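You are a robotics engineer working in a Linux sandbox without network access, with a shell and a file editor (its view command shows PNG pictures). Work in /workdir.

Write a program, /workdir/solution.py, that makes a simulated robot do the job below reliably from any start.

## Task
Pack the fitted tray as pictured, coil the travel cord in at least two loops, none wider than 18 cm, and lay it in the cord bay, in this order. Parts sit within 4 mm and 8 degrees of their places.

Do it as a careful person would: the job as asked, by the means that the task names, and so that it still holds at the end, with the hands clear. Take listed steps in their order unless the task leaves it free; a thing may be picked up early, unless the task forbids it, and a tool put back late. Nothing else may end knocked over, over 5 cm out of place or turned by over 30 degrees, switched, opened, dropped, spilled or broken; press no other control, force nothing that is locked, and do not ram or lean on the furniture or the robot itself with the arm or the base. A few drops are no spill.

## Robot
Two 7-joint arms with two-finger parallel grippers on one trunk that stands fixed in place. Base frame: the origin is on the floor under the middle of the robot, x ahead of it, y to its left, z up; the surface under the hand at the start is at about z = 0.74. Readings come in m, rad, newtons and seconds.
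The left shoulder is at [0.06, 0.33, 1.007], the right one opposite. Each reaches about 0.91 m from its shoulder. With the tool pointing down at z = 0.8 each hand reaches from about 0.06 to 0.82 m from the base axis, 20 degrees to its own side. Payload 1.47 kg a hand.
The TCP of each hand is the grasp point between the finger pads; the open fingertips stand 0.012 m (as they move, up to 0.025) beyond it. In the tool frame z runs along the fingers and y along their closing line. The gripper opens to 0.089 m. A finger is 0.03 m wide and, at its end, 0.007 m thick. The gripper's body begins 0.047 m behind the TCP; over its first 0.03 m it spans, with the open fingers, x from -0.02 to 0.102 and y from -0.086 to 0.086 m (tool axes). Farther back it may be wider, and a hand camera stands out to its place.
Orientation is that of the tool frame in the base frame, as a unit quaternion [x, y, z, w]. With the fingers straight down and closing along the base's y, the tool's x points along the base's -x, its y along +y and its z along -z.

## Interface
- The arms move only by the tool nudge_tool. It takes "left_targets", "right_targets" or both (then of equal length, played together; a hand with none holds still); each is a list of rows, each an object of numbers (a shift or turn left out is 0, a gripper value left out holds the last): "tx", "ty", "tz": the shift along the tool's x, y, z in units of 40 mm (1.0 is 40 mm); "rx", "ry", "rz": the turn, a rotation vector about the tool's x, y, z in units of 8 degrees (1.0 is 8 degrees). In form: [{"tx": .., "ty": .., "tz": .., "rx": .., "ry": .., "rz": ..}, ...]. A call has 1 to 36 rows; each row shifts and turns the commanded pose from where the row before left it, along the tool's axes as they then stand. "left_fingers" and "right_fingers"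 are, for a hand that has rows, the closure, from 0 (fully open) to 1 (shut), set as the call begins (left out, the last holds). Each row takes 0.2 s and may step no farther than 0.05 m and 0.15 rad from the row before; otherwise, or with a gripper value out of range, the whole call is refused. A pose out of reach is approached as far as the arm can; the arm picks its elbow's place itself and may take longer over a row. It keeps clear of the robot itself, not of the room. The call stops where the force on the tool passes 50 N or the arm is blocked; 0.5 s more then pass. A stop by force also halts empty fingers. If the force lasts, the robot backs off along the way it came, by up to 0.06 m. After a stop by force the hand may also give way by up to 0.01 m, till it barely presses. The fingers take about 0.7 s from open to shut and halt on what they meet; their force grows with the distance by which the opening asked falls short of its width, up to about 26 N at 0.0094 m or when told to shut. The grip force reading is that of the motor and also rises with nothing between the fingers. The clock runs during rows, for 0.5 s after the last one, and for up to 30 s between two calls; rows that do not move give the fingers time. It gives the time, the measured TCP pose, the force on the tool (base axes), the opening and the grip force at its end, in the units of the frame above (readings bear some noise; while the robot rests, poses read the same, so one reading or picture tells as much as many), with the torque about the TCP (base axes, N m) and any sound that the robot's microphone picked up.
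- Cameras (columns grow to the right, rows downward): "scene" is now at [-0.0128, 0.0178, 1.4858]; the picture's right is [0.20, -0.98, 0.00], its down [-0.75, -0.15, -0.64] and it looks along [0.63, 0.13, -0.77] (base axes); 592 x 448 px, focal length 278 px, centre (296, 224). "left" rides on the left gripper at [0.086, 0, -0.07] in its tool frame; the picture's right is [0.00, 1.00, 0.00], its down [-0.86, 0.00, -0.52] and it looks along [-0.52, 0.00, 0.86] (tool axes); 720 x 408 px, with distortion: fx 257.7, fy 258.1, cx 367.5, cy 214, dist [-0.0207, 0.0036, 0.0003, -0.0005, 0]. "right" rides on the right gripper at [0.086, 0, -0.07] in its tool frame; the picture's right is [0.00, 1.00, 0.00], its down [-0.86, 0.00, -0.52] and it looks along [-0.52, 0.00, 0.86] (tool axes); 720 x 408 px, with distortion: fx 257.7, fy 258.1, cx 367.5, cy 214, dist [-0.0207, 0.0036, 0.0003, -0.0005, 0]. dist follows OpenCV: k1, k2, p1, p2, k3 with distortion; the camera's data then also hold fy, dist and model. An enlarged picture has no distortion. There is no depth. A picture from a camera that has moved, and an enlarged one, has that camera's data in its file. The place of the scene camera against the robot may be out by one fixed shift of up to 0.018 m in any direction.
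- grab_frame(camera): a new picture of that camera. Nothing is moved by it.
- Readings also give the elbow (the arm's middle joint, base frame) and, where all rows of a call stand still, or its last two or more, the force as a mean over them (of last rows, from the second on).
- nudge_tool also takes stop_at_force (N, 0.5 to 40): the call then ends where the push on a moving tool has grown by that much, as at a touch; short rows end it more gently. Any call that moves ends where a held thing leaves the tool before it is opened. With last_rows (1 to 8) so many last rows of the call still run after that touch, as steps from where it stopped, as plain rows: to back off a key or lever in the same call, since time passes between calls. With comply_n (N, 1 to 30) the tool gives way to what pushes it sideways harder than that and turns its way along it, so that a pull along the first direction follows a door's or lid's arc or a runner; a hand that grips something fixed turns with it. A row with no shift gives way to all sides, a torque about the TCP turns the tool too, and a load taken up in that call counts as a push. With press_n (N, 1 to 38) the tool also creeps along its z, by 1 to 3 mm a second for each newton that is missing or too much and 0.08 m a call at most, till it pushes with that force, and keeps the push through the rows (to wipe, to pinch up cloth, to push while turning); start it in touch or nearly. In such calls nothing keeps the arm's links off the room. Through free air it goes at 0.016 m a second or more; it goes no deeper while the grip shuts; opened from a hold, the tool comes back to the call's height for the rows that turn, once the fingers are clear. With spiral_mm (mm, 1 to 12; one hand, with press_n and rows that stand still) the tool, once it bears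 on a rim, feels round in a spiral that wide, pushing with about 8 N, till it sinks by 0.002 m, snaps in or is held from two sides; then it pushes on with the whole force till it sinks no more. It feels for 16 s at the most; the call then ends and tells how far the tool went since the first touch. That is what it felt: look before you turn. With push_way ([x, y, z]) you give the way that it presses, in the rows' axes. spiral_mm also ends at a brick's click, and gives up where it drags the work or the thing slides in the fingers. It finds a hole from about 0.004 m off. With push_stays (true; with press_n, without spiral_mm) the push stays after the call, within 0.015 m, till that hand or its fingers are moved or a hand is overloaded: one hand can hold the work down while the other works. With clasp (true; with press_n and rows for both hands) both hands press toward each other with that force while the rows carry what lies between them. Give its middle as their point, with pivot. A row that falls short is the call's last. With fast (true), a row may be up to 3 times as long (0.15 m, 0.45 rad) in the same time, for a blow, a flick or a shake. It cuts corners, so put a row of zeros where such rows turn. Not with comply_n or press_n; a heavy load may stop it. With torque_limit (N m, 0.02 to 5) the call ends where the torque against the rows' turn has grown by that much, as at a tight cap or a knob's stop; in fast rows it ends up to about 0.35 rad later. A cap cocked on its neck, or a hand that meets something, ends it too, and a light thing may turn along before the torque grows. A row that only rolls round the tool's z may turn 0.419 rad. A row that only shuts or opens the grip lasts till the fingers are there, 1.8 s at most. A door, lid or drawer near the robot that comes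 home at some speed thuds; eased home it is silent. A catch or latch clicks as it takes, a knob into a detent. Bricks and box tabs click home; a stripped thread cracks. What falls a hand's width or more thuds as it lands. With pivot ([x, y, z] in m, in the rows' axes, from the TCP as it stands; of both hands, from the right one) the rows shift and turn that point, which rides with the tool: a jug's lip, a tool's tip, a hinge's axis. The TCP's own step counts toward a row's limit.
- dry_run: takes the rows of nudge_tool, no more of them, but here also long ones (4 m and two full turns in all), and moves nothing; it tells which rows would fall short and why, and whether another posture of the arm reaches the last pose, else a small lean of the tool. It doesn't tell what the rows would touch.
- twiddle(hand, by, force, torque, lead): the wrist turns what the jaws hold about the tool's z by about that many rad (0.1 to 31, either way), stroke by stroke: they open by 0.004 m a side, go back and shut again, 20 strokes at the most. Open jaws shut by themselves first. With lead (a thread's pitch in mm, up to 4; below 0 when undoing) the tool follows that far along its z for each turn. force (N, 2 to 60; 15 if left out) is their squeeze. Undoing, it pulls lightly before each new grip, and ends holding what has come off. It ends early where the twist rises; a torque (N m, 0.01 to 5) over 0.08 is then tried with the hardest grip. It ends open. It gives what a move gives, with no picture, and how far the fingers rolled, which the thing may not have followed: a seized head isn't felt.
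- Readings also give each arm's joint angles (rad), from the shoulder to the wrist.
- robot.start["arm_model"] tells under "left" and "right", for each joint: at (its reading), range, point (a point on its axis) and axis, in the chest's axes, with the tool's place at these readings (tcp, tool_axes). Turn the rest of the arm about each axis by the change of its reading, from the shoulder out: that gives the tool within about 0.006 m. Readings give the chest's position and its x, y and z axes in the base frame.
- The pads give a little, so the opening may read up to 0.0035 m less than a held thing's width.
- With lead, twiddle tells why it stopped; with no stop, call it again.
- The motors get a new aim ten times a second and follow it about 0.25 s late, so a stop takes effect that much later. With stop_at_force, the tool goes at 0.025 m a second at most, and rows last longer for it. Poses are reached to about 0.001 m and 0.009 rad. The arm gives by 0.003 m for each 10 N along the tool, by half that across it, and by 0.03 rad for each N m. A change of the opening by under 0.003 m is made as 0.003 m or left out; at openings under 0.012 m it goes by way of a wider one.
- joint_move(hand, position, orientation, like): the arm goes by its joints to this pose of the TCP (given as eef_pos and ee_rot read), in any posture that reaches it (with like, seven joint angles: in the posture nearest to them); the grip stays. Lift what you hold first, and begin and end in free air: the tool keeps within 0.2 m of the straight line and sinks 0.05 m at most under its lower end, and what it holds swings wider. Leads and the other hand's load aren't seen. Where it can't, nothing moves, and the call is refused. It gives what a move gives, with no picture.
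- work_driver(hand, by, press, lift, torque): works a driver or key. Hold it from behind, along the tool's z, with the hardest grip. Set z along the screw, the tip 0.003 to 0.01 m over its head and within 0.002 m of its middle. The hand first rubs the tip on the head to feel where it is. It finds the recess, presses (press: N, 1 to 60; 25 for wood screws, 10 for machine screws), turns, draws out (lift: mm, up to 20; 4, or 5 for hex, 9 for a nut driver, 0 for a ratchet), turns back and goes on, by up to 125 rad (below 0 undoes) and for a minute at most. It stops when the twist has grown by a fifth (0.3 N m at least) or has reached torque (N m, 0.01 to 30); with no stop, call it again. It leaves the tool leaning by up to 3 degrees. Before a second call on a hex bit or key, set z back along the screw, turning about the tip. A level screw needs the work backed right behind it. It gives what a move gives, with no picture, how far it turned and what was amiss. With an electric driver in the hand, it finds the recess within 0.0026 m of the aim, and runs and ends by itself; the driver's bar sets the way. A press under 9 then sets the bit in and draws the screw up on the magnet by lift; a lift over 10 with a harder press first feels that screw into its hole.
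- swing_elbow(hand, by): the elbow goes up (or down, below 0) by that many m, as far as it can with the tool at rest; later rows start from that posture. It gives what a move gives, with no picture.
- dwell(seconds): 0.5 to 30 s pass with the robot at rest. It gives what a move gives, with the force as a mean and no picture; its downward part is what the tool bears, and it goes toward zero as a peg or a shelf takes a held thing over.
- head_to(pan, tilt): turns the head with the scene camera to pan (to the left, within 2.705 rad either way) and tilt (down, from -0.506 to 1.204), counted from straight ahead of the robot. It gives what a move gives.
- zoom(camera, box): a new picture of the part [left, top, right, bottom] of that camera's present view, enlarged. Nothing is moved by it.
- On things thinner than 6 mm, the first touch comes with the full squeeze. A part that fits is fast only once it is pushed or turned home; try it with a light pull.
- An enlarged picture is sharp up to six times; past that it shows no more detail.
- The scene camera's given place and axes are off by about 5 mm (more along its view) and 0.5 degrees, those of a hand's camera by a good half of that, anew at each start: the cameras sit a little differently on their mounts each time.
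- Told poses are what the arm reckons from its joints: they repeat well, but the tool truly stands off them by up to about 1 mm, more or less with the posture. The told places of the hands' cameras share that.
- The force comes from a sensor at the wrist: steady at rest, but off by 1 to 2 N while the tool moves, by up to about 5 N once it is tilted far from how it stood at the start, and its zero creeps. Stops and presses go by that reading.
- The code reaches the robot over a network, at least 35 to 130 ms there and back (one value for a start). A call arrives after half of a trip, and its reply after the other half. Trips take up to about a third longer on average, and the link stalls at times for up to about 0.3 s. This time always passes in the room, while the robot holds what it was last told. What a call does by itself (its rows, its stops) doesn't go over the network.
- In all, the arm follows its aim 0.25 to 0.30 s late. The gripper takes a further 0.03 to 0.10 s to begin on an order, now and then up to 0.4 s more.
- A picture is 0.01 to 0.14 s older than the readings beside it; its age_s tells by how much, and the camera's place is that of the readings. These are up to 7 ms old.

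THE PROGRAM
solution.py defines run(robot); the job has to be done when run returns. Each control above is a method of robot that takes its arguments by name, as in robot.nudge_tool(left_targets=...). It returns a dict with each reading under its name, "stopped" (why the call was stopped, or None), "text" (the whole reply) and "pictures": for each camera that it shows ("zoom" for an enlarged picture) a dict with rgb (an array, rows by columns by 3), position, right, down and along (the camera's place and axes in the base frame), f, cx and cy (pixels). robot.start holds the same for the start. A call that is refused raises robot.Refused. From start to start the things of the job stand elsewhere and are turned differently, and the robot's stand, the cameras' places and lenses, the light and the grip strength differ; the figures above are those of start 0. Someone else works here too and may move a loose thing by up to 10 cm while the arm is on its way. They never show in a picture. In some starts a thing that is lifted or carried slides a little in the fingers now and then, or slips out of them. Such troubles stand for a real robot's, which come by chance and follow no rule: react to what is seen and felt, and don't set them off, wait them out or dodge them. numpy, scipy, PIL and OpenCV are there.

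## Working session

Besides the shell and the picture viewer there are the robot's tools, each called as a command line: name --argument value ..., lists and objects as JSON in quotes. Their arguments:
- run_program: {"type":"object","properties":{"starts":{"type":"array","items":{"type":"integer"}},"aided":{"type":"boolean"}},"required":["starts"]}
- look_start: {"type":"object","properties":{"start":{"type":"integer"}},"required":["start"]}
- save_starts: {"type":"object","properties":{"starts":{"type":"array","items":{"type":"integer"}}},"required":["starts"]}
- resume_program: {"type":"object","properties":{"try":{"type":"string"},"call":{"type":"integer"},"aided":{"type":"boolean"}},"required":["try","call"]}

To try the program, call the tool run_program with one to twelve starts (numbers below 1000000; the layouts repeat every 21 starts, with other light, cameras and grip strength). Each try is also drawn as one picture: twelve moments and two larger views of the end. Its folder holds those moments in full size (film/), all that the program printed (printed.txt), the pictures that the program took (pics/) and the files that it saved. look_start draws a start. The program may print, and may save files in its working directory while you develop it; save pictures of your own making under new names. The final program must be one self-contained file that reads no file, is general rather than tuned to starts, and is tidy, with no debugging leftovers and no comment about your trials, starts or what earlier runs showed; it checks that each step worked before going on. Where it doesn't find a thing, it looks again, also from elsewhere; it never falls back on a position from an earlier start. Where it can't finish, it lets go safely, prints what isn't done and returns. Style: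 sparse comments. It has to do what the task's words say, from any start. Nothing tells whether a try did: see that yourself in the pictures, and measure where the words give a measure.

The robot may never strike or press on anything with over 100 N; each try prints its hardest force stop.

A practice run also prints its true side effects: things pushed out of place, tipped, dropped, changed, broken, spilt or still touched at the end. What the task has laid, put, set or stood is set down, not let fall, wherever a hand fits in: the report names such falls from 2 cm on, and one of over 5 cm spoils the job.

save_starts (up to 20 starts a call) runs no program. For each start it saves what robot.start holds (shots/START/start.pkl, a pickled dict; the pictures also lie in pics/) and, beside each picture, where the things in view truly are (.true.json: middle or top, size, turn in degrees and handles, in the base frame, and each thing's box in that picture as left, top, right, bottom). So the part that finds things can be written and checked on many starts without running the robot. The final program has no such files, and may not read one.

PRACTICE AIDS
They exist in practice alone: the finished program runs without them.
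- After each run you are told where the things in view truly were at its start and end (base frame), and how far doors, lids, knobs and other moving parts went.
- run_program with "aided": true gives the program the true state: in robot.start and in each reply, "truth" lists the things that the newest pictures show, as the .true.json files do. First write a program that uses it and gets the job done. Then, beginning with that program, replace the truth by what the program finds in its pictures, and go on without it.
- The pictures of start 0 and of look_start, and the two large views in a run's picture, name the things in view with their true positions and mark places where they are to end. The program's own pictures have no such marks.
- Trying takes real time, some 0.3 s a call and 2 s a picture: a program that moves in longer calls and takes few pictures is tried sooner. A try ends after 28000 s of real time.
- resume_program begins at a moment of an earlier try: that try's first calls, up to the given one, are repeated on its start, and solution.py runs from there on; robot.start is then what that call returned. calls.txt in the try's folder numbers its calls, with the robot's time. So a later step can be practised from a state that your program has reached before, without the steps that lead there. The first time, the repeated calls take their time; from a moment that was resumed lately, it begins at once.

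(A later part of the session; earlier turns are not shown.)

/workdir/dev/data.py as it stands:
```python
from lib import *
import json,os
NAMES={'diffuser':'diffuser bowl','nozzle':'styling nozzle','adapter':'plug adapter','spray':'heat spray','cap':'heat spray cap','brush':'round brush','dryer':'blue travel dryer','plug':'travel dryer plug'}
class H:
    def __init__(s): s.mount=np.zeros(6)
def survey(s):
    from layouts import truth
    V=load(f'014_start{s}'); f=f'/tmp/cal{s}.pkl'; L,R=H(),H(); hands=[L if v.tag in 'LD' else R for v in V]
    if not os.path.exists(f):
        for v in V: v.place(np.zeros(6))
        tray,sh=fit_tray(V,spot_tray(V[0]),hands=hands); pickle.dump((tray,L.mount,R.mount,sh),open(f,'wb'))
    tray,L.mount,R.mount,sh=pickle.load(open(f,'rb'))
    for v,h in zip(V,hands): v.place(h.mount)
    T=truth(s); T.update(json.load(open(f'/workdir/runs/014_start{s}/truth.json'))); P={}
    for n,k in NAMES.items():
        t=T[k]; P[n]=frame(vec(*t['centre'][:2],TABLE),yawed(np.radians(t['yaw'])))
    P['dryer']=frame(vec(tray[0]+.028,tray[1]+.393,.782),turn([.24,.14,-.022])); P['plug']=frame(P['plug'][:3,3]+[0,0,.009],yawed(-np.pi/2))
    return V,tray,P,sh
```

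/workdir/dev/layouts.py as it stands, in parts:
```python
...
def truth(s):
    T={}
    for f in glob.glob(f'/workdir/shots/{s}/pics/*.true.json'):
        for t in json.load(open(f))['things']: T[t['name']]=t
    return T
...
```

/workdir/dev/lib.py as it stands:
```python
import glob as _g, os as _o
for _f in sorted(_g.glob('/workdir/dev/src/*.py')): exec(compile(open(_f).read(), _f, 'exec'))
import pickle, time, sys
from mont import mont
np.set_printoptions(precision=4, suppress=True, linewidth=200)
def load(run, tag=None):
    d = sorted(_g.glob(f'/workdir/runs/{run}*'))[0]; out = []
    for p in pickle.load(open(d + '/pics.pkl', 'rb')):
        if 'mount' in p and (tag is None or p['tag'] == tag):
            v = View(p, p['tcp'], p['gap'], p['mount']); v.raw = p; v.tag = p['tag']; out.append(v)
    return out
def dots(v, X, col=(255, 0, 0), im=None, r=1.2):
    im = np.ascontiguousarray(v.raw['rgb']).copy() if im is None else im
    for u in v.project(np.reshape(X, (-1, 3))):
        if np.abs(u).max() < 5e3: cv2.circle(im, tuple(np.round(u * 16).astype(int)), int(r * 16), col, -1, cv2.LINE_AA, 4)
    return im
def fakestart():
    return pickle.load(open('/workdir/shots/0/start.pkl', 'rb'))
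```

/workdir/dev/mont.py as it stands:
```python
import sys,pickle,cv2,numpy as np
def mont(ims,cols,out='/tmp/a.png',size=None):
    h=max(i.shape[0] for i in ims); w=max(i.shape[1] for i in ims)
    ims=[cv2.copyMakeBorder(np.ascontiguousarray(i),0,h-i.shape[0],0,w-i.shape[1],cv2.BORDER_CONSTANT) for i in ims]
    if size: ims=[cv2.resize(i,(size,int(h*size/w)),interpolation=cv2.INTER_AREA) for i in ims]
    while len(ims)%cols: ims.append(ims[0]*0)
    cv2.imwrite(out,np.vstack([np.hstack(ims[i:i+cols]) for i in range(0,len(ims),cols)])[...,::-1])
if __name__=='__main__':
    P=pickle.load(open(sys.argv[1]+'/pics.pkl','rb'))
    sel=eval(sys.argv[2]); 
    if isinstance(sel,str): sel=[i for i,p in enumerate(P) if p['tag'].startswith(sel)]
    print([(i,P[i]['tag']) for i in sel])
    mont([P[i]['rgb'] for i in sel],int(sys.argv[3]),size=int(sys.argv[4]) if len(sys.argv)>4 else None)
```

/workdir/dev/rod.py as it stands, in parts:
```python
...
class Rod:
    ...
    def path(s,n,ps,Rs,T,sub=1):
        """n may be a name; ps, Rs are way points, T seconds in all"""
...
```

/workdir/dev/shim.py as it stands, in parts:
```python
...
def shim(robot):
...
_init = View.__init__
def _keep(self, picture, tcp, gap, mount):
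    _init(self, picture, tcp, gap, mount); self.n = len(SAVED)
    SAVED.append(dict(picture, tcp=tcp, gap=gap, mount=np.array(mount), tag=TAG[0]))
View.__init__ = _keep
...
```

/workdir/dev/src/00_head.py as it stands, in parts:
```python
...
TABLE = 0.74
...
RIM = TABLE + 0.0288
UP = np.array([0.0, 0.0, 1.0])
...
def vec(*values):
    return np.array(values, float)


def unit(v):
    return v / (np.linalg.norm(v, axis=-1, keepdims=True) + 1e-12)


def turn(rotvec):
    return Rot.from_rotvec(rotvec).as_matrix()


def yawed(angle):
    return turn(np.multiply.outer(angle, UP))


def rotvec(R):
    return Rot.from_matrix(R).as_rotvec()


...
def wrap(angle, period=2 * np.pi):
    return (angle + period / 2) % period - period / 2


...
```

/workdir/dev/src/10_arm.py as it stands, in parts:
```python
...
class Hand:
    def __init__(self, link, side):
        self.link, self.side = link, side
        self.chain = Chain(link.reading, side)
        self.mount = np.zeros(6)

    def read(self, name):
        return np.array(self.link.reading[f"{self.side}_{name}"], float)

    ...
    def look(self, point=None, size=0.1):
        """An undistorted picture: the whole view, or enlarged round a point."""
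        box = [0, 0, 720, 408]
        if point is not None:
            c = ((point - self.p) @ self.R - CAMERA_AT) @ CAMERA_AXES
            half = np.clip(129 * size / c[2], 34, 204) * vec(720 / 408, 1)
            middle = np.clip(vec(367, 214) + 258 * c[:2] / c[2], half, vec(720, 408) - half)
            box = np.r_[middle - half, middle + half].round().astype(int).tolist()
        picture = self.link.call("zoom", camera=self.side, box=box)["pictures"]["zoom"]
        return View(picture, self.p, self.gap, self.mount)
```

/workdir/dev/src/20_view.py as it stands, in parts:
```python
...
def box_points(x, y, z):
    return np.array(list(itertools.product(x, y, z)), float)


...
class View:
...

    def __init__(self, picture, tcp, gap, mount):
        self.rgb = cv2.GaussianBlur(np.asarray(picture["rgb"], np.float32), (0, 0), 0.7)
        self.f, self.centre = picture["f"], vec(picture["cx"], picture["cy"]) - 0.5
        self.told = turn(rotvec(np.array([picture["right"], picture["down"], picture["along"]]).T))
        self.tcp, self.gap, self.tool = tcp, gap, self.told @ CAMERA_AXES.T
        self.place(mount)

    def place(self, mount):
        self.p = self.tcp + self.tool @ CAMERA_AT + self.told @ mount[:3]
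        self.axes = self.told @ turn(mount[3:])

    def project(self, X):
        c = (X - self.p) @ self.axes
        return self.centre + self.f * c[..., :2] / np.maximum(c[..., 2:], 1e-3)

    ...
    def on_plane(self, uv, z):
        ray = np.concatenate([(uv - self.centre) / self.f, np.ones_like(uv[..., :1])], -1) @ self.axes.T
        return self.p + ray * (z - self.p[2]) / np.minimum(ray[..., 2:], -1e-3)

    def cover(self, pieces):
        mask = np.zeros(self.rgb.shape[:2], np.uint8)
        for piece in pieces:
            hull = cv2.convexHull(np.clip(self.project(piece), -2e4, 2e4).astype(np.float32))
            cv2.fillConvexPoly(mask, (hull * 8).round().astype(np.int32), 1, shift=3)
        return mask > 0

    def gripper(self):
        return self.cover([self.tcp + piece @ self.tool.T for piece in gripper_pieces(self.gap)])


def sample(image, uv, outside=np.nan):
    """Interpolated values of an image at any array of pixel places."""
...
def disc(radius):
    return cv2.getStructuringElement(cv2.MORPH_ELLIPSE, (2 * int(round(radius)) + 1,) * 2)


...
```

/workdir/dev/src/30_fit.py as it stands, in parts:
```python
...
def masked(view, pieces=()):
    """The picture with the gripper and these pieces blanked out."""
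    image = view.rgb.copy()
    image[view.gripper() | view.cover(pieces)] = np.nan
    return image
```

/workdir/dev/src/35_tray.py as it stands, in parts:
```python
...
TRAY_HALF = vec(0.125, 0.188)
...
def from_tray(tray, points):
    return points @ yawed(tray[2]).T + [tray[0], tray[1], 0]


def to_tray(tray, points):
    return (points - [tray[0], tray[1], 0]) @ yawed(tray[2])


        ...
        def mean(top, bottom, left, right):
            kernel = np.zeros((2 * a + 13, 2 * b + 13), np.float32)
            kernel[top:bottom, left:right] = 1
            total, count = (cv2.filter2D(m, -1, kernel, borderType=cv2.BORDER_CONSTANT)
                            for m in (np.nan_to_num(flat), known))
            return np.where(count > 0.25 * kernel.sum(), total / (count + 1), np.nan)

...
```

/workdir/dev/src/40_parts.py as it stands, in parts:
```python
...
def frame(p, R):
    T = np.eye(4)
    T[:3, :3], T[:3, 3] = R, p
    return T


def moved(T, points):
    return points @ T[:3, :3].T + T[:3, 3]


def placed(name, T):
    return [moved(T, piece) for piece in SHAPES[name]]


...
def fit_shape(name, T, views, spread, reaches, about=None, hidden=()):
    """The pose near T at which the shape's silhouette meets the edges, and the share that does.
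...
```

View /tmp/a.png

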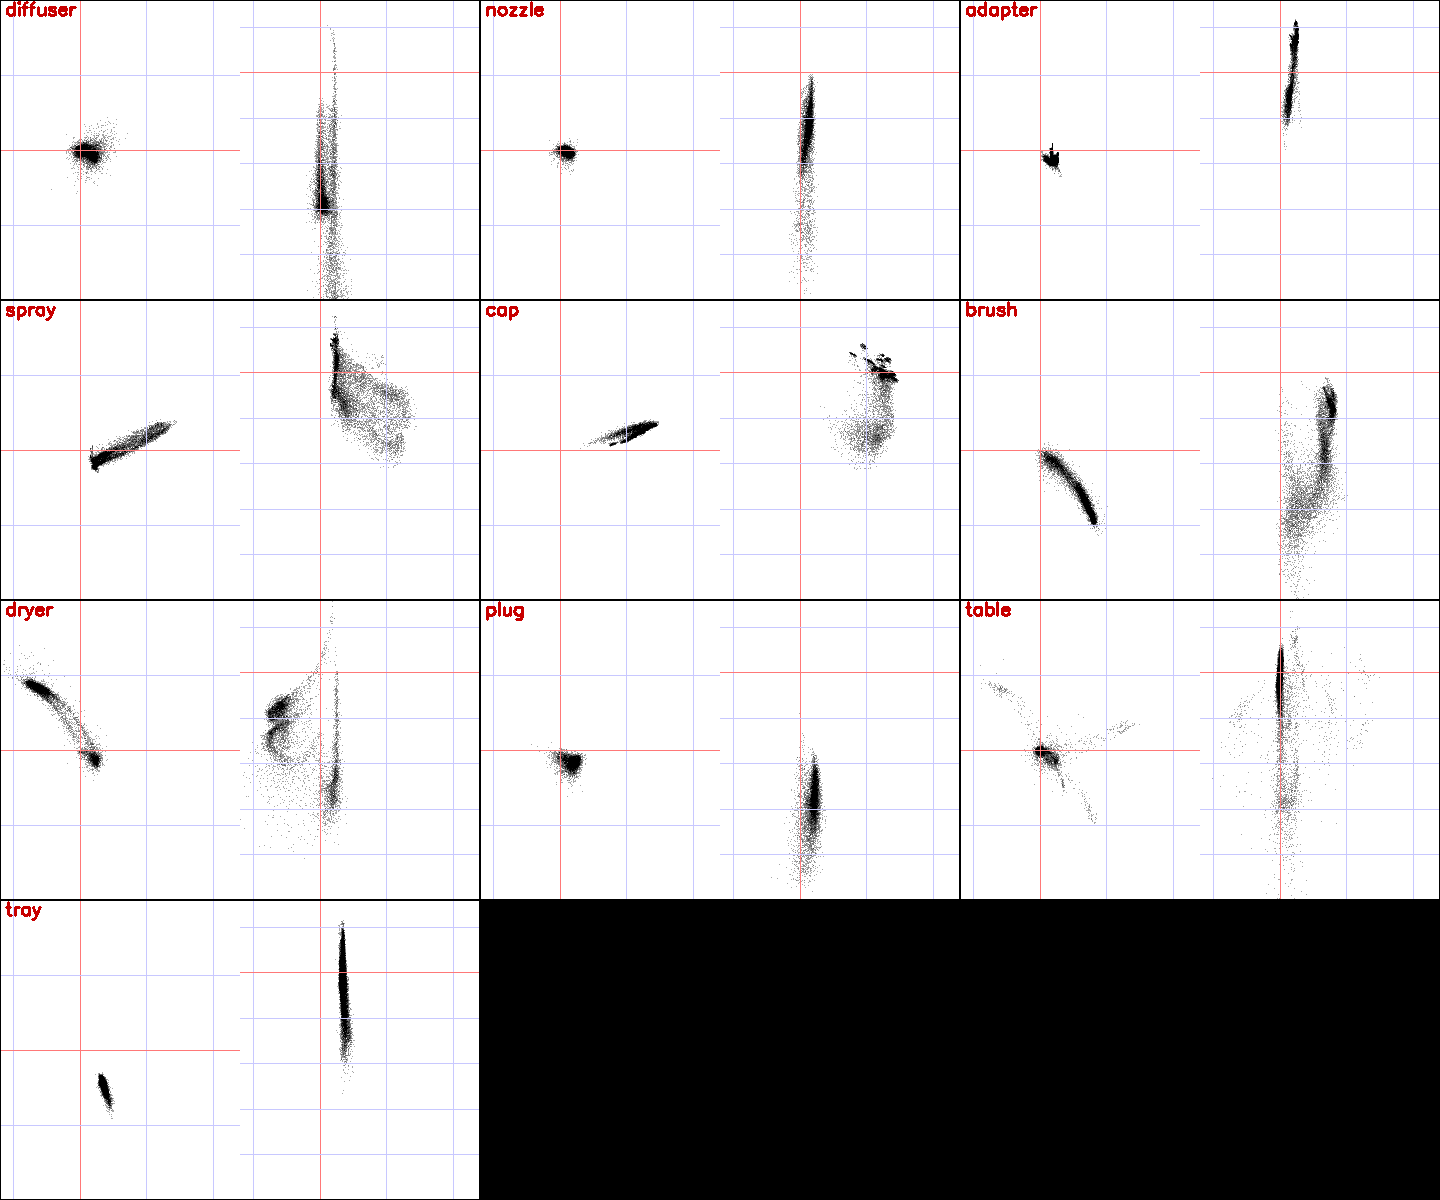

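```bash
cd /workdir && cat > /tmp/t.py <<'E'
import sys; sys.path.insert(0,'/workdir/dev')
from data import *
g=np.mgrid[0:720:6,0:408:6].reshape(2,-1).T.astype(float)
for s in (0,3,5,6):
    V,tray,P,sh=survey(s); o=[]
    for v in V:
        X=to_tray(tray,v.on_plane(g,TABLE)); ok=(X[:,0]>-.38)&(X[:,0]<.13)&(X[:,1]>-.5)&(X[:,1]<.42)&((np.abs(X[:,:2])>TRAY_HALF+.02).any(1))
        c=sample(np.log(masked(v)+6),g[ok]); c=c[np.isfinite(c[:,0])]; ref=np.median(c,0)
        o.append(f'{v.tag}{ref.mean():.2f},{ref[0]-ref[1]:.3f},{ref[2]-ref[1]:.3f}')
    print(' '.join(o))
E
python3 /tmp/t.py; tail -2 /tmp/fit3.log; cat dev/rod2.py; cat dev/seq.py
```

```text
L5.02,-0.098,-0.011 L5.03,-0.096,-0.012 L4.87,-0.109,-0.016 D4.76,-0.098,-0.010 D4.55,-0.105,0.020 R4.97,-0.053,-0.022 R4.89,-0.061,-0.022 R5.11,-0.045,-0.027 P4.89,-0.051,-0.022 P4.85,-0.049,-0.029 P5.00,-0.050,-0.022 P5.04,-0.042,-0.026
L4.97,-0.083,-0.068 L4.96,-0.088,-0.068 L4.97,-0.098,-0.073 D4.78,-0.098,-0.069 D4.73,-0.093,-0.062 R4.99,-0.070,-0.079 R4.91,-0.075,-0.088 R5.06,-0.065,-0.084 P5.04,-0.068,-0.082 P4.82,-0.072,-0.092 P5.06,-0.066,-0.079 P4.99,-0.062,-0.081
L5.01,-0.080,-0.024 L5.13,-0.081,-0.024 L5.06,-0.089,-0.022 D4.77,-0.096,-0.021 D4.70,-0.090,-0.019 R5.28,-0.090,-0.009 R5.04,-0.093,-0.008 R5.15,-0.087,-0.012 P5.16,-0.088,-0.011 P4.93,-0.089,-0.016 P5.25,-0.089,-0.009 P5.25,-0.082,-0.012
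L4.93,-0.096,-0.051 L4.98,-0.090,-0.051 L4.90,-0.105,-0.049 D4.71,-0.107,-0.048 D4.70,-0.103,-0.044 R4.94,-0.114,-0.023 R4.72,-0.126,-0.029 R4.90,-0.110,-0.026 P4.94,-0.109,-0.026 P4.76,-0.115,-0.032 P4.93,-0.110,-0.025 P4.88,-0.106,-0.026
32 5.26 5.66 s 0.37 [-2.004, 0.339, -0.755, -0.806, -0.396, -3.781, -0.086, -0.173, -0.137, -0.005, -3.677, 1.01, 0.471, -3.71, 0.0, -0.003]
33 5.19 5.58 s 0.35 [-2.016, 0.352, -0.775, -0.799, -0.358, -3.838, -0.054, -0.217, -0.137, -0.006, -3.615, 1.009, 0.47, -3.71, 0.0, -0.003]
import os; os.environ['OMP_NUM_THREADS']='1'; os.environ['OPENBLAS_NUM_THREADS']='1'
from rod import *
import rod
mujoco.set_mju_user_warning(lambda m:None)
C=TRAY+[-.039,-.098,0]
def tool(h,lx=0,ly=0): return Rot.from_rotvec(np.radians([ly,-lx,0])).as_matrix()@aim(np.radians(h))
class Sim(Rod):
    def __init__(s,Lg=0.155,gj=1.0,mu=0.45,mplug=0.025,N=40,rho=0.03,dt=0.007,tau=0.03,mutray=None,muf=0.8,muc=None,tilt=1.0,drop=.012,lscale=1.015,mend=1.0,it=40,packed=True,dr=(0,0,0),dz=0,mroot=2):
        s.N=N; s.dt=dt; Dr=(D0[0]+[0,0,-.0055*(1-tilt)],Rot.from_rotvec(np.array([.24*tilt,.14*tilt,-.022])).as_matrix()); Q=Dr[1]@Rot.from_rotvec(dr).as_matrix(); Dr=(Dr[0]+Dr[1]@ROOT-Q@ROOT+[0,0,dz],Q); P=rest(N,Dr,drop); P=P[0]+(P-P[0])*lscale
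        l=np.linalg.norm(np.diff(P,axis=0),axis=1).mean(); s.l=l; k=rho*9.81*Lg**3/l; mutray=mutray or mu; muc=muc or mu; Fs=[]
        for i in range(N+1):
            t=(P[i+1]-P[i]) if i<N else np.array([0,-1,0.055]); t=t/np.linalg.norm(t); y=np.cross([0,0,1],t); y/=np.linalg.norm(y); Fs.append(np.array([t,y,np.cross(t,y)]).T)
        body=''; pp,pR=Dr
        for i in range(N+1):
            body+=f'<body name="c{i}" pos="{f(pR.T@(P[i]-pp))}" quat="{f(wxyz(pR.T@Fs[i]))}">'; pp,pR=P[i],Fs[i]; m=mroot if i==0 else mend if i==N else 1
            for ax,kk in (('0 1 0',k*m),('0 0 1',k*m),('1 0 0',k*gj*m)): body+=f'<joint type="hinge" axis="{ax}" stiffness="{kk}" damping="{kk*tau}" armature="{k*dt*dt}"/>'
            if i<N: body+=f'<geom type="capsule" fromto="0 0 0 {np.linalg.norm(P[i+1]-P[i])} 0 0" size="0.0025" mass="{rho*l}" friction="{muc}" contype="{int(i>0)}" conaffinity="{int(i>0)}"/>'
            else: body+=f'<geom type="capsule" fromto="0.005 0 0 0.02 0 0" size="0.006" mass="{mplug*.2}" friction="{muc}"/><geom type="box" pos="0.037 0 0" size="0.015 0.0135 0.0085" mass="{mplug*.75}" friction="{muc}"/><geom type="box" pos="0.06 0 0" size="0.008 0.007 0.003" mass="{mplug*.05}" friction="{muc}"/>'
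        body+='</body>'*(N+1)
        def box(x0,x1,y0,y1,z1): return f'<geom type="box" pos="{f(TRAY+[(x0+x1)/2,(y0+y1)/2,.72+(z1+.02)/2])}" size="{f([(x1-x0)/2,(y1-y0)/2,(z1+.02)/2])}" friction="{mutray}" priority="1" contype="0"/>'
        tray=box(-.125,.125,-.188,.188,.005)+box(-.125,-.121,-.188,.188,.029)+box(.121,.125,-.188,.188,.029)+box(-.125,.125,-.188,-.184,.029)+box(.043,.047,-.188,-.008,.029)+box(-.055,.047,-.012,-.008,.029)+box(-.098,-.052,.034,.05,.043)
        for c,r,h in (((.01,.048),.04,.03),((.01,.048),.025,.061),((.09,.028),.014,.079)) if packed else (): tray+=f'<geom type="cylinder" pos="{f(TRAY+[*c,.74+h/2])}" size="{r} {h/2}" friction="{mu}" contype="0"/>'
        tray+=f'<geom type="capsule" fromto="{f(TRAY+[.086,-.11,.761])} {f(TRAY+[.086,-.16,.761])}" size="0.016" friction="{mu}" contype="0"/><geom type="box" pos="0.888 0.14 0.873" euler="0 40 0" size="0.003 0.19 0.172" friction="{mu}" contype="0"/>'
        h0=np.array([.054,0,0]); g=f'contype="0" friction="{muf}" priority="1"'
        hand=f'''<body name="hand" pos="0 0 2" gravcomp="1"><freejoint/><inertial pos="0 0 0" mass="1000" diaginertia="100 100 100"/>
<geom name="f0" type="box" size="0.013 0.0035 0.036" {g}/><geom name="f1" type="box" size="0.013 0.0035 0.036" {g}/><geom name="f2" type="box" size="0.012 0.006 0.024" {g}/><geom name="f3" type="box" size="0.012 0.006 0.024" {g}/>
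<geom type="box" pos="0 0 -0.085" size="0.025 0.05 0.04" {g}/><geom type="box" pos="0.086 0 -0.08" size="0.015 0.02 0.015" {g}/></body>'''
        welds=''.join(f'<weld body1="hand" body2="c{N}" active="false" solref="{2*dt} 1" solimp="0.999 0.9999 0.001" torquescale="0.3"/>' for i in range(4))
        xml=f'''<mujoco><option timestep="{dt}" integrator="implicitfast" cone="elliptic" impratio="3" iterations="{it}" jacobian="dense" solver="PGS" tolerance="1e-9"><flag midphase="disable"/></option>
<default><geom solref="{2*dt} 1" solimp="0.99 0.999 0.001"/></default><worldbody><geom type="plane" pos="0 0 0.74" size="2 2 1" friction="{mu}" priority="1" contype="0"/>{tray}
<body name="dryer" mocap="true" pos="{f(Dr[0])}" quat="{f(wxyz(Dr[1]))}"><geom type="capsule" fromto="{f(h0)} {f(h0+.105*HD)}" size="0.015" contype="0" friction="{mu}"/><geom type="capsule" fromto="0.036 0 0 0.1 0 0" size="0.035" contype="0" friction="{mu}"/>{body}</body>{hand}</worldbody><equality>{welds}</equality></mujoco>'''
        s.m=mujoco.MjModel.from_xml_string(xml); s.d=mujoco.MjData(s.m); s.ids=[s.m.body(f'c{i}').id for i in range(N+1)]; s.mid={'dryer':0}; s.fg=[s.m.geom(f'f{i}').id for i in range(4)]
        s.m.geom_sameframe[s.fg]=0; s.setgap(.03); mujoco.mj_forward(s.m,s.d); s.bad=0
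    def setgap(s,g):
        s.g=g; s.m.geom_pos[s.fg]=[[0,g/2+.0035,-.0115],[0,-g/2-.0035,-.0115],[0,g/2+.0105,-.024],[0,-g/2-.0105,-.024]]
    def pose(s,n='hand'):
        if n=='dryer': return Rod.pose(s,n)
        if n=='left': return np.array([0,0,2.]),np.eye(3)
        return s.d.qpos[-7:-4].copy(),Rot.from_quat(np.roll(s.d.qpos[-4:],-1)).as_matrix()
    def set(s,p,R): s.d.qpos[-7:-4]=p; s.d.qpos[-4:]=wxyz(R); s.d.qvel[-6:]=0
    def go(s,a,b,speed=.2,rest=.1):
        """a, b: x,y,z,heading,lean x,lean y"""
        a=np.r_[a,np.zeros(6-len(a))]; b=np.r_[b,np.zeros(6-len(b))]; T=max(np.linalg.norm(b[:3]-a[:3])/speed,abs(b[3]-a[3])/(speed*450),.2); K=max(2,int(T/s.dt/8))
        P=a+(b-a)*(np.arange(K+1)/K)[:,None]; Q=Rot.from_rotvec(np.radians(np.c_[P[:,5],-P[:,4],0*P[:,0]]))*Rot.from_euler('Z',np.radians(P[:,3])[:,None])*Rot.from_rotvec([np.pi,0,0])
        W=(Q[:-1].inv()*Q[1:]).as_rotvec()/(8*s.dt); q=np.roll(Q.as_quat(),1,1); v=(b-a)[:3]/(K*8*s.dt)
        for i in range(K):
            s.d.qpos[-7:-4]=P[i,:3]; s.d.qpos[-4:]=q[i]; s.d.qvel[-6:-3]=v; s.d.qvel[-3:]=W[i]; mujoco.mj_step(s.m,s.d,8)
        s.d.qpos[-7:-4]=P[-1,:3]; s.d.qpos[-4:]=q[-1]; s.d.qvel[-6:]=0; s.wait(rest); s.at=b
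    def to(s,b,**k): s.go(s.at,b,**k)
    def jaws(s,g,T=.25):
        mu=s.m.geom_friction[s.fg,0].copy()
        if g<s.g: s.m.geom_friction[s.fg,0]=.05
        for x in np.linspace(s.g,g,16): s.setgap(x); s.wait(T/16)
        s.m.geom_friction[s.fg,0]=mu
    def between(s):
        p,R=s.pose(); X=(s.nodes()-p)@R; out=[]
        for i in range(1,s.N):
            if X[i,0]*X[i+1,0]<=0:
                c=X[i]+(X[i+1]-X[i])*X[i,0]/(X[i,0]-X[i+1,0])
                if abs(c[1])<s.g/2+.002 and -.02<c[2]<.026: out.append(i)
        return out
    def weld(s,idx):
        p,R=s.pose()
        for e,i in enumerate(idx[:4]):
            q,Q=s.frame(i); s.m.eq_obj2id[e]=s.ids[i]; s.m.eq_data[e,:3]=0; s.m.eq_data[e,3:6]=R.T@(q-p); s.m.eq_data[e,6:10]=wxyz(R.T@Q); s.d.eq_active[e]=1
    def point(s,sv):
        X=s.nodes(); u=np.arange(len(X))*s.l; g=lambda v:np.array([np.interp(v,u,X[:,k]) for k in range(3)]); t=g(sv+.02)-g(sv-.02)
        return g(sv),np.degrees(np.arctan2(t[1],t[0]))
    def floor(s,p): return .7455 if abs(p[0]-TRAY[0])<.13 and abs(p[1]-TRAY[1])<.193 else .7403
    def cord(s,sv,ref,dh=0,gap=.022):
        p,a=s.point(sv); a=dedup(a,ref)+dh; k=np.array([p[0],p[1],max(s.floor(p),p[2]-.006)+.0243,a,0,0]); s.setgap(gap); s.go(k+[0,0,.05,0,0,0],k,rest=0)
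        n=max(1,len(s.between())); s.jaws(.0053*n); idx=s.between(); s.weld(idx); return idx
    def plug(s,ref):
        q,Q=s.frame(); a=dedup(np.degrees(np.arctan2(Q[1,0],Q[0,0])),ref); p=q+.03*Q[:,0]; k=np.array([p[0],p[1],max(s.floor(p),p[2]-.008)+.0245,a,0,0]); s.setgap(.045); s.go(k+[0,0,.05,0,0,0],k,rest=0)
        y=Q.T@tool(a)[:,1]; s.jaws(2*(abs(y[1])*.0135+abs(y[2])*.0085)+.0005); idx=[s.N]+[i for i in s.between() if i<s.N-2]; s.weld(idx); return idx
    def drop(s,gap,wait=.8):
        s.d.eq_active[:]=0; s.jaws(gap); p,R=s.pose(); b=s.at.copy(); b[:3]-=.09*R[:,2]; s.to(b,rest=0); s.set([0,0,2.],R); s.wait(wait)
    def score(s):
        X=s.nodes(); q,Q=s.frame(); X=np.r_[X,[q+.03*Q[:,0],q+.065*Q[:,0]]]
        if s.d.warning.number.any() or not np.isfinite(X).all(): return 300.
        c=X-C; st=stats(s); out=np.linalg.norm(np.maximum(np.abs(c[3:,:2])-[.080,.084],0),axis=1)*1000; w=np.ones(len(out)); w[-2:]=2; w[:3]=.3
        up=np.maximum(X[6:,2]-.765,0)*1000; Y=X[4:-2,:2]; wide=np.linalg.norm(Y[:,None]-Y,axis=2).max()*1000
        return float(np.sqrt(out)@w*.5+out.max()*.3+up.mean()*1.5+up.max()*.15+min(1,max(0,2.25-st['turn']))*50+min(1,max(0,2.35-st['wind']))*30+.2*min(80,max(0,wide-172)))
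def part(s,i0,i1,turn):
    X=s.nodes(); q,Q=s.frame(); X=np.r_[X,[q+.03*Q[:,0],q+.065*Q[:,0]]]; X=X[int(i0/s.l):int(i1/s.l)+1]
    if s.d.warning.number.any() or not np.isfinite(X).all(): return 300.
    T=np.diff(X,axis=0); a=np.unwrap(np.arctan2(T[:,1],T[:,0])); out=np.linalg.norm(np.maximum(np.abs((X-C)[:,:2])-[.080,.084],0),axis=1)*1000; up=np.maximum(X[:,2]-.76,0)*1000
    return float(np.sqrt(out).sum()*.5+up.mean()*1.5+min(1,max(0,turn-(a[-1]-a[0])/6.283))*50)
def world(seed,spread=1.):
    g=np.random.default_rng(seed); e=lambda v:np.exp(g.normal()*v*spread)
    r=Sim(Lg=.155*e(.06),gj=1.0*e(.12),mu=.45*e(.12),mutray=.45*e(.2),muc=.45*e(.25),mplug=.025*e(.3),tilt=1+g.normal()*.1*spread,lscale=1.012+g.normal()*.006*spread,N=int(g.integers(38,43))); seated(r); return r
def show(r,txt=''): return draw(r,txt)
from rod2 import *; import sys,time,functools
from cma import cma
# action: kind, ref heading, [s, mid x,y,z,h, over x,y,h, end x,y,z,h, lean x,y]
SIG=[.025,.02,.02,.025,25,.015,.015,20,.015,.015,.005,20,8,8]
F1=('cord',-200,[.255,.59,.003,.94,15,.64,-.035,110,.66,.025,.785,58,-15,-14])
PL=('plug',-90,[0,.66,-.08,.83,125,.57,.03,235,.56,-.02,.773,250,0,0])
SEQ={'A':[F1],
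 'X4':[F1,('cord',-90,[.86,.56,-.02,.95,110,.62,.05,130,.62,.06,.777,140,0,0])],
 'X1':[F1,('cord',-90,[.8,.56,-.02,.95,90,.635,.05,90,.635,.05,.777,100,0,0]),('plug',-40,[0,.6,-.08,.8,0,.61,-.03,40,.62,-.02,.777,60,0,0])],
 'X5':[F1,('plug',-90,[0,.68,-.12,.85,100,.58,.04,200,.55,.0,.778,245,0,0]),('plug',220,[0,.55,-.0,.8,290,.58,-.03,380,.61,-.01,.778,450,0,0])],
 'X2':[PL,('plug',200,[0,.55,.02,.8,260,.56,-.02,340,.59,.0,.773,440,0,0]),('cord',-200,[.26,.59,.0,.94,15,.64,-.03,100,.66,.02,.785,58,-10,-10])],
 'X6':[F1,('cord',-90,[.68,.56,-.03,.92,0,.6,-.03,20,.62,-.04,.777,40,0,0]),('plug',60,[0,.66,.0,.85,150,.57,.04,240,.56,-.02,.777,330,0,0])]}
def act(r,kind,ref,v,g,ims=None,noise=1.):
    v=np.array(v,float); n=lambda a:g.normal()*a*noise
    idx=r.plug(ref) if kind=='plug' else r.cord(np.clip(v[0]+n(.008),.1,1.05),ref,n(4))
    d=np.array([n(.0015),n(.0015),0,0,0,0]); a=r.at.copy(); mid=np.array([*v[1:3],max(v[3],.8),v[4],0,0]); up=a+(mid-a)*[.15,.15,0,.1,0,0]; up[2]=min(a[2]+.08,max(mid[2],a[2]+.02))
    for k in (up,mid,[*v[5:7],min(.85,mid[2]),v[7],v[12],v[13]],[np.clip(v[8],C[0]-.068,C[0]+.068),np.clip(v[9],C[1]-.072,C[1]+.072),max(v[10],.771),v[11],v[12],v[13]]):
        r.to(np.array(k)+d)
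        if ims is not None and k is not up: ims.append(show(r,f'{kind} {idx} {a[3]:.0f}>{k[3]:.0f}'))
    r.bad+=max(0,abs(r.at[3]-a[3])-335)*.3+max(0,np.hypot(v[12],v[13])-25)*.5+(not idx)*20
    r.drop(.04 if kind=='plug' else .016)
    if ims is not None: ims.append(show(r,'free'))
@functools.lru_cache(16)
def cached(seed): r=world(seed); return r,r.save()
def runseq(name,x,seed,ims=None):
    r,st=cached(seed%12); mujoco.mj_resetData(r.m,r.d); r.restore(st); g=np.random.default_rng(seed); r.bad=0
    for (kind,ref,_),v in zip(SEQ[name],np.reshape(x,(-1,14))): act(r,kind,ref,v,g,ims)
    r.wait(1.); return r
def cost(name,x,gen):
    try:
        r=runseq(name,x,gen); return part(r,.08,.5,.95) if name=='A' else part(r,.6,1.3,1.1) if name=='B' else r.score()+r.bad
    except ValueError: return 300.
if __name__=='__main__':
    for name in sys.argv[2:]:
        fn=f'dev/opt_{name}.npy'; x0=np.load(fn) if os.path.exists(fn) else np.ravel([a[2] for a in SEQ[name]])
        m,b=cma(functools.partial(cost,name),x0,SIG*len(SEQ[name]),1000,lam=20,T=float(sys.argv[1]),seed=int(time.time())); np.save(fn,m)
        print(name,'FINAL',[round(cost(name,m,k),1) for k in range(12)],flush=True)
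```

```bash
cd /workdir && cat > dev/src/45_find.py <<'E'
# ---------------------------------------------------------------- finding the parts

# Logarithmic brightness, red/green and blue/green against the table, then the spread of each.
PAINTS = {
    "table": (-0.15, 0.0, 0.0, 0.3, 0.02, 0.02),
    "tray": (-0.15, 0.17, -0.22, 0.4, 0.03, 0.04),
    "grey": (-0.7, 0.06, -0.02, 0.3, 0.025, 0.02),
    "white": (0.0, 0.1, -0.07, 0.35, 0.028, 0.025),
    "black": (-1.7, 0.06, -0.04, 0.45, 0.08, 0.07),
    "pink": (-0.3, 0.5, 0.08, 0.45, 0.17, 0.07),
    "wood": (-0.7, 0.31, -0.32, 0.45, 0.07, 0.11),
    "blue": (-0.7, -0.26, 0.36, 0.4, 0.11, 0.12),
}
COATS = {
    "diffuser": ["black grey"] * 3 + ["black"] * 2,
    "nozzle": ["grey"] * 4 + ["grey black"],
    "adapter": ["white grey", "white"],
    "spray": ["pink white", "white", "white"],
    "cap": ["pink"] * 2,
    "brush": ["wood", "wood", "wood black"],
    "dryer": ["blue black"] * 3 + ["blue"] * 5 + ["blue black"] * 7,
    "plug": ["black"] * 5,
}
# The turn after which a part looks the same again; round parts have none.
PERIODS = {"nozzle": np.pi, "adapter": np.pi, "brush": 2 * np.pi, "dryer": 2 * np.pi, "plug": 2 * np.pi}


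def tones(image):
    r, g, b = np.moveaxis(np.log(image + 6), -1, 0)
    return np.stack([(r + g + b) / 3, r - g, b - g], -1)


def table_tint(views, tray):
    """The colour of the table in one camera's pictures, taken round the front of the tray."""
    spots = from_tray(tray, box_points(np.arange(-0.3, 0.1, 0.01), np.arange(-0.35, 0.35, 0.01), [TABLE]))
    spots = spots[(np.abs(to_tray(tray, spots)[:, :2]) > TRAY_HALF + 0.04).any(1)]
    return np.nanmedian(np.concatenate([tones(sample(masked(view), view.project(spots))) for view in views]), 0)


def paints(view):
    """How likely each pixel shows each paint; NaN on the gripper."""
    if view.paints is None:
        tone = tones(view.rgb) - view.tint.astype(np.float32)
        free = ~view.gripper()
        ground = [tone[..., 0][free & (np.abs(tone[..., 1:] - PAINTS[name][1:3]).max(2) < 0.04)] - brighter
                  for name, brighter in (("table", 0), ("tray", 0.12))]
        tone[..., 0] -= np.percentile(np.concatenate(ground + [np.zeros(200)]), 70)
        fits = {name: (1 + (((tone - p[:3]) / p[3:]) ** 2).sum(2) / 8) ** -5.5 / p[3:].prod()
                for name, p in zip(PAINTS, np.float32(list(PAINTS.values())))}
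        total = np.where(free, sum(fits.values()) + 3, np.nan)
        view.paints = {name: fit / total for name, fit in fits.items()}
    return view.paints


def coat(view, names):
    return sum(paints(view)[name] for name in names.split())


def average(values, axis=None, default=0.0):
    """Mean of the known values, drawn toward the default where there are hardly any."""
    return (np.nansum(values, axis) + 0.5 * default) / (np.isfinite(values).sum(axis) + 0.5)


def likeness(name, T, views):
    """How well the colours inside the silhouette suit the part, in the worse half of the views."""
    rates = []
    for view in views:
        best = np.full(view.rgb.shape[:2], -1, np.float32)
        for piece, names in zip(placed(name, T), COATS[name]):
            mask = view.cover([piece.mean(0) + 0.9 * (piece - piece.mean(0))])
            best[mask] = np.maximum(best[mask], coat(view, names)[mask])
        if (best >= 0).sum() > 80:
            rates.append(best[best >= 0].mean())
    return np.mean(sorted(rates)[:len(rates) // 2 + 1]) if rates else 0.0


def guesses(name, views, spots, postures, count=4):
    """Likely poses of a part that lies in one of the postures at one of the spots, by colour alone."""
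    inner, outer, images = [], [], []
    for piece, names in zip(SHAPES[name], COATS[name]):
        way = piece[2::10] - piece.mean(0)
        inner.append(piece.mean(0) + 0.7 * way)
        outer.append(piece[2::10] + 0.008 * unit(way))
        images.append([coat(view, names) for view in views])

    def rate(points, pictures):
        return average(np.array([sample(image, view.project(points)) for view, image in zip(views, pictures)]), 0, 0.3)

    core = len(inner) // 2
    rated = []
    for posture in postures:
        turned = posture - np.outer([1, 1, 0, 0], [0, 0, 0, 1]) * moved(posture, inner[core].mean(0))[[0, 1, 2, 2], None]
        rough = rate(spots[:, None] + moved(turned, inner[core][::3]), images[core]).mean(1)
        near = spots[np.argsort(-rough)[:min(2500, (rough > 0.35).sum() + 1)], None]
        score = np.mean([rate(near + moved(turned, a), pictures).mean(1) ** 2
                         - 0.6 * rate(near + moved(turned, b), pictures).mean(1) ** 2
                         for a, b, pictures in zip(inner, outer, images)], 0)
        rated += [(score[i], near[i, 0], turned) for i in np.argsort(-score)[:150]]
    picks = []
    for _, spot, turned in sorted(rated, key=lambda entry: -entry[0]):
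        alike = [np.abs(turned[:2, :2] - other[:2, :2]).max() for at, other in picks if np.abs(spot - at).max() < 0.025]
        if len(picks) < count and len(alike) < 2 and min(alike, default=1) > 0.6:
            picks.append((spot, turned))
    return [frame(spot, np.eye(3)) @ turned for spot, turned in picks]


def find(name, views, spots):
    """The best pose of a part that rests at one of the spots, and a score from 0 to 1."""
    rest = frame(0.042 * UP, turn([0.24, 0.14, 0])) if name == "dryer" else frame(0.009 * UP * (name == "plug"), np.eye(3))
    yaws = np.arange(0, PERIODS.get(name, 0.1), np.pi / 8 if name in ("nozzle", "adapter") else np.pi / 16)
    spread = vec(0.01, 0.01, 0, 0, 0, 0.3 * (name in PERIODS))
    best = (0.0, None)
    for T in guesses(name, views, spots, [frame(0, yawed(yaw)) @ rest for yaw in yaws], 6 if name in PERIODS else 4):
        T, share = fit_shape(name, T, views, spread, (7, 5, 3, 2, 1.5))
        best = max(best, (share * likeness(name, T, views), T), key=lambda entry: entry[0])
    return best[::-1]


E
python3 - <<'E'
p='/workdir/dev/src/20_view.py'; s=open(p).read()
s=s.replace("def __init__(self, picture, tcp, gap, mount):","def __init__(self, picture, tcp, gap, mount, tint=None):")
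s=s.replace("        self.place(mount)\n","        self.tint, self.paints = tint, None\n        self.place(mount)\n",1)
open(p,'w').write(s)
p='/workdir/dev/src/10_arm.py'; s=open(p).read()
s=s.replace("self.mount = np.zeros(6)","self.mount, self.tint = np.zeros(6), None").replace("self.gap, self.mount)","self.gap, self.mount, self.tint)")
open(p,'w').write(s)
p='/workdir/dev/shim.py'; s=open(p).read()
s=s.replace("def _keep(self, picture, tcp, gap, mount):","def _keep(self, picture, tcp, gap, mount, tint=None):").replace("_init(self, picture, tcp, gap, mount);","_init(self, picture, tcp, gap, mount, tint);").replace("tag=TAG[0]))","tint=tint, tag=TAG[0]))")
open(p,'w').write(s)
p='/workdir/dev/lib.py'; s=open(p).read()
s=s.replace("p['mount']);","p['mount'], p.get('tint'));")
open(p,'w').write(s)
p='/workdir/dev/data.py'; s=open(p).read()
s=s.replace("    T=truth(s);","    for h in (L,R):\n        W=[v for v,k in zip(V,hands) if k is h]; t=table_tint(W,tray)\n        for v in W: v.tint=t\n    T=truth(s);")
open(p,'w').write(s)
E
cat > dev/t_find.py <<'E'
from data import *
for s in eval(sys.argv[1]):
    V,tray,P,sh=survey(s); o=f'{s} '
    for n in NAMES:
        W=[v for v in V if v.tag in ('D' if n=='dryer' else 'P')]
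        sp=box_points(np.arange(.3,1.0,.005),np.arange(.2,.55,.005) if n=='dryer' else np.arange(-.62,-.05,.005),[TABLE]); t=time.time()
        T,sc=find(n,W,sp); t=time.time()-t
        d=(T[:3,3]-P[n][:3,3])*1000; e=np.degrees(wrap(rotvec(T[:3,:3]@P[n][:3,:3].T)[2],PERIODS[n])) if n in PERIODS else 0
        bad=np.linalg.norm(d)>3 or abs(e)>6
        o+=f'{n[:3]} {sc:.2f}'+(f' !!({d[0]:.0f},{d[1]:.0f},{e:.0f})' if bad else '')
        if len(sys.argv)>2: o+='/%.2f'%find(n,W,sp[np.linalg.norm((sp-P[n][:3,3])[:,:2],axis=1)>(.09 if n in('brush','dryer') else .045)])[1]
        o+=f' {t:.1f}s| '
    print(o,flush=True)
E
python3 dev/t_find.py "range(3)" 1
```

```text
0 dif 0.62/0.12 0.7s| noz 0.51 !!(-4,-1,-7)/0.20 0.4s| ada 0.64/0.30 0.4s| spr 0.60/0.30 0.1s| cap 0.61/0.31 0.2s| bru 0.60/0.10 0.8s| dry 0.69/0.69 1.9s| plu 0.62/0.28 1.0s| 
1 dif 0.77/0.12 0.7s| noz 0.73/0.20 0.4s| ada 0.79/0.43 0.5s| spr 0.79/0.27 0.2s| cap 0.81/0.36 0.1s| bru 0.71/0.10 0.7s| dry 0.61/0.61 1.5s| plu 0.69/0.27 0.9s| 
2 dif 0.63/0.12 1.0s| noz 0.69/0.17 0.5s| ada 0.60 !!(-3,2,-88)/0.36 0.4s| spr 0.70/0.30 0.2s| cap 0.83/0.18 0.2s| bru 0.66/0.09 0.9s| dry 0.66/0.66 1.5s| plu 0.56/0.24 1.2s| 
```

```bash
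cd /workdir && python3 - <<'E'
p='/workdir/dev/src/45_find.py'; s=open(p).read()
s=s.replace("turned = posture - np.outer([1, 1, 0, 0], [0, 0, 0, 1]) * moved(posture, inner[core].mean(0))[[0, 1, 2, 2], None]","turned = frame(moved(posture, inner[core].mean(0)) * [-1, -1, 0], np.eye(3)) @ posture")
a=s.index("def find(")
s=s[:a]+'''def best_fit(name, starts, views, spread, reaches, **options):
    """The best pose reached from several starts, and its score from 0 to 1."""
    fits = [fit_shape(name, T, views, spread, reaches, **options) for T in starts]
    return max([(T, share * likeness(name, T, views)) for T, share in fits], key=lambda fit: fit[1])


def find(name, views, spots):
    """The best pose of a part that rests at one of the spots, and its score."""
    rest = frame(0.042 * UP, turn([0.24, 0.14, 0])) if name == "dryer" else frame(0.009 * UP * (name == "plug"), np.eye(3))
    yaws = np.arange(0, PERIODS.get(name, 0.1), np.pi / 8 if name in ("nozzle", "adapter") else np.pi / 16)
    spread = vec(0.01, 0.01, 0, 0, 0, 0.3 * (name in PERIODS))
    starts = guesses(name, views, spots, [frame(0, yawed(yaw)) @ rest for yaw in yaws], 6 if name in PERIODS else 4)
    T, _ = best_fit(name, starts, views, spread, (7, 5, 3, 2))
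    twists = {"nozzle": (0, -0.3, 0.3), "adapter": (0, np.pi / 2)}.get(name, (0,))
    starts = [frame(T[:3, 3] + shift, yawed(twist) @ T[:3, :3])
              for twist in twists for shift in box_points((-0.002, 0.002), (-0.002, 0.002), [0])]
    return best_fit(name, starts, views, spread, (4, 2.5, 1.5, 1.5))


'''
open(p,'w').write(s)
E
python3 dev/t_find.py "range(12)"; tail -2 /tmp/fit3.log
```

```text
0 dif 0.63 0.9s| noz 0.74 0.9s| ada 0.64 0.7s| spr 0.61 0.2s| cap 0.62 0.3s| bru 0.63 0.8s| dry 0.69 1.5s| plu 0.63 1.3s| 
1 dif 0.77 0.9s| noz 0.74 0.9s| ada 0.80 0.6s| spr 0.80 0.3s| cap 0.81 0.3s| bru 0.71 0.8s| dry 0.61 1.5s| plu 0.69 1.0s| 
2 dif 0.63 0.9s| noz 0.69 0.9s| ada 0.80 0.6s| spr 0.71 0.2s| cap 0.83 0.2s| bru 0.66 0.9s| dry 0.66 1.6s| plu 0.56 1.2s| 
3 dif 0.67 0.9s| noz 0.67 1.0s| ada 0.83 0.6s| spr 0.71 0.3s| cap 0.74 0.2s| bru 0.68 1.0s| dry 0.63 1.9s| plu 0.59 1.3s| 
4 dif 0.64 1.0s| noz 0.54 1.0s| ada 0.64 0.7s| spr 0.63 0.3s| cap 0.67 0.3s| bru 0.49 1.2s| dry 0.62 1.8s| plu 0.46 1.2s| 
5 dif 0.68 1.0s| noz 0.80 1.2s| ada 0.83 0.8s| spr 0.76 0.4s| cap 0.74 0.2s| bru 0.68 1.3s| dry 0.64 1.8s| plu 0.63 1.5s| 
6 dif 0.63 1.0s| noz 0.77 1.1s| ada 0.83 0.8s| spr 0.80 0.3s| cap 0.82 0.2s| bru 0.74 1.1s| dry 0.69 1.7s| plu 0.73 1.3s| 
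7 dif 0.78 1.4s| noz 0.77 1.0s| ada 0.52 !!(3,3,90) 0.8s| spr 0.76 0.4s| cap 0.77 0.2s| bru 0.72 1.1s| dry 0.65 2.0s| plu 0.65 1.3s| 
8 dif 0.85 1.2s| noz 0.83 1.0s| ada 0.85 0.8s| spr 0.78 0.3s| cap 0.81 0.2s| bru 0.79 1.3s| dry 0.65 1.9s| plu 0.67 1.3s| 
9 dif 0.81 0.9s| noz 0.81 1.0s| ada 0.86 0.8s| spr 0.78 0.3s| cap 0.85 0.2s| bru 0.73 1.0s| dry 0.57 1.6s| plu 0.74 1.3s| 
10 dif 0.71 1.0s| noz 0.73 0.8s| ada 0.78 0.7s| spr 0.67 0.3s| cap 0.76 0.2s| bru 0.68 0.9s| dry 0.63 1.6s| plu 0.66 1.3s| 
11 dif 0.73 1.1s| noz 0.72 1.1s| ada 0.91 0.6s| spr 0.82 0.3s| cap 0.89 0.2s| bru 0.75 1.0s| dry 0.63 1.4s| plu 0.76 1.2s| 
38 5.22 5.36 s 0.25 [-2.009, 0.385, -0.746, -0.806, -0.312, -3.806, -0.025, -0.196, -0.129, -0.002, -3.64, 1.011, 0.476, -3.519, -0.0, -0.003]
39 5.18 5.36 s 0.25 [-2.009, 0.391, -0.755, -0.79, -0.355, -3.809, 0.02, -0.19, -0.136, -0.003, -3.565, 1.011, 0.494, -3.44, -0.0, -0.003]
```

```bash
cd /workdir && python3 - <<'E'
p='/workdir/dev/src/45_find.py'; s=open(p).read()
a=s.index("    starts = [frame(T[:3, 3] + shift")
s=s[:a]+'''    for _ in range(2):
        starts = [frame(T[:3, 3] + shift, yawed(twist) @ T[:3, :3])
                  for twist in twists for shift in box_points((-0.002, 0.002), (-0.002, 0.002), [0])]
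        T, score = best_fit(name, starts + [T], views, spread, (4, 2.5, 1.5, 1.5))
    return T, score


'''
open(p,'w').write(s)
E
cat > dev/src/50_room.py <<'E'
# ---------------------------------------------------------------- what stands in the way

CELL = 0.004
CORNER = vec(-0.3, -0.9)
CELLS = np.mgrid[0:400, 0:420, 0:1][..., 0].transpose(1, 2, 0) * CELL + [*CORNER, TABLE]
TRAY_BLOCKS = [  # x from, x to, y from, y to and height in mm, in the tray's frame
    (-125, 125, -188, 188, 5), (-125, -121, -188, 188, 29), (121, 125, -188, 188, 29), (-125, 125, -188, -184, 29),
    (-125, 125, 184, 188, 29), (43, 47, -188, -8, 29), (-55, 47, -12, -8, 29), (-35, 55, 3, 93, 18),
    (62, 118, 9, 180, 18), (71, 99, -37, -17, 24), (63, 106, -177, -105, 24), (21, 38, 109, 171, 43),
    (-33, -17, 98, 180, 43), (-118, -112, 125, 155, 43), (-98, -53, 30, 54, 43)]


def stamp(heights, pieces):
    """Raise a height map to the tops of these convex pieces."""
    for piece in pieces:
        hull = cv2.convexHull(((piece[:, :2] - CORNER)[:, ::-1] / CELL * 8).round().astype(np.int32))
        layer = cv2.fillConvexPoly(np.zeros_like(heights), hull, float(piece[:, 2].max()), shift=3)
        np.maximum(heights, layer, out=heights)
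    return heights


class Room:
    """A height map of everything on and round the table."""

    def __init__(self):
        self.seen = np.full(CELLS.shape[:2], TABLE, np.float32)

    def carve(self, views, tray):
        """Keep standing only what hides the bare table or the tray's floor in all of these views."""
        box = [from_tray(tray, box_points((-0.126, 0.126), (-0.189, 0.189), (TABLE, RIM)))]
        bare = [cv2.GaussianBlur(coat(view, "table") + coat(view, "tray") * view.cover(box), (0, 0), 0.7) for view in views]
        cells = np.argwhere(CELLS[..., 0] > tray[0] - 0.36)
        for z in np.r_[np.arange(TABLE, 0.83, 0.005), np.arange(0.83, 1.0, 0.015), 2]:
            points = CELLS[tuple(cells.T)] + (min(z, 1.0) - TABLE) * UP
            values = np.array([sample(image, view.project(points)) for view, image in zip(views, bare)])
            free = (values > 0.7).any(0)
            known = free | (np.isfinite(values).sum(0) >= 2) | (z > TABLE)
            self.seen[tuple(cells[known].T)] = z
            cells = cells[known & ~free]
            if not len(cells):
                break


E
cat > /tmp/t.py <<'E'
import sys; sys.path.insert(0,'/workdir/dev')
from data import *
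im=[]
for s in (0,3,4,7):
    V,tray,P,sh=survey(s); r=Room(); t=time.time(); r.carve(V,tray); print(time.time()-t)
    h=r.seen[120:340,50:380][::-1,::-1]; c=cv2.applyColorMap(np.clip((h-TABLE)/.12*255,0,255).astype(np.uint8),cv2.COLORMAP_TURBO)[...,::-1].copy(); c[h>1.5]=255
    im.append(cv2.resize(c,None,fx=2,fy=2,interpolation=cv2.INTER_NEAREST))
    for n in ('diffuser','nozzle','adapter','spray','cap','brush'):
        m=stamp(np.zeros_like(r.seen),placed(n,P[n])); k=cv2.erode(m,disc(1))>0; print(n,np.percentile((r.seen-m)[k]*1000,[0,10,50,100]).round(),end=' ')
mont(im,2)
E
python3 /tmp/t.py
```

```text
2.222555160522461
diffuser [-28. -18.   7.  34.] nozzle [-54. -28.   1.  21.] adapter [-40. -26.  15.  25.] spray [ 2.  5. 10. 22.] cap [ 6. 11. 16. 26.] brush [-31.  -1.   9.  29.] 2.3350186347961426
diffuser [-28. -18.   4.  49.] nozzle [-54. -36.   1.  26.] adapter [ 5.  5. 15. 30.] spray [ 0.  2.  7. 16.] cap [ 6. 11. 16. 21.] brush [-31.  -6.   7.  24.] 2.4769582748413086
diffuser [-31. -21.   4.  52.] nozzle [-54. -54.   1.  16.] adapter [ 5.  5. 10. 20.] spray [ 2.  5. 11. 62.] cap [ 6. 11. 11. 21.] brush [-31. -11.   4.  16.] 1.505587100982666
diffuser [-28. -18.   4.  24.] nozzle [-54. -39.   1.  16.] adapter [-40.   5.  15.  25.] spray [ 0.  2.  7. 12.] cap [ 6. 10. 11. 21.] brush [-31. -23.   7.  24.] 
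```

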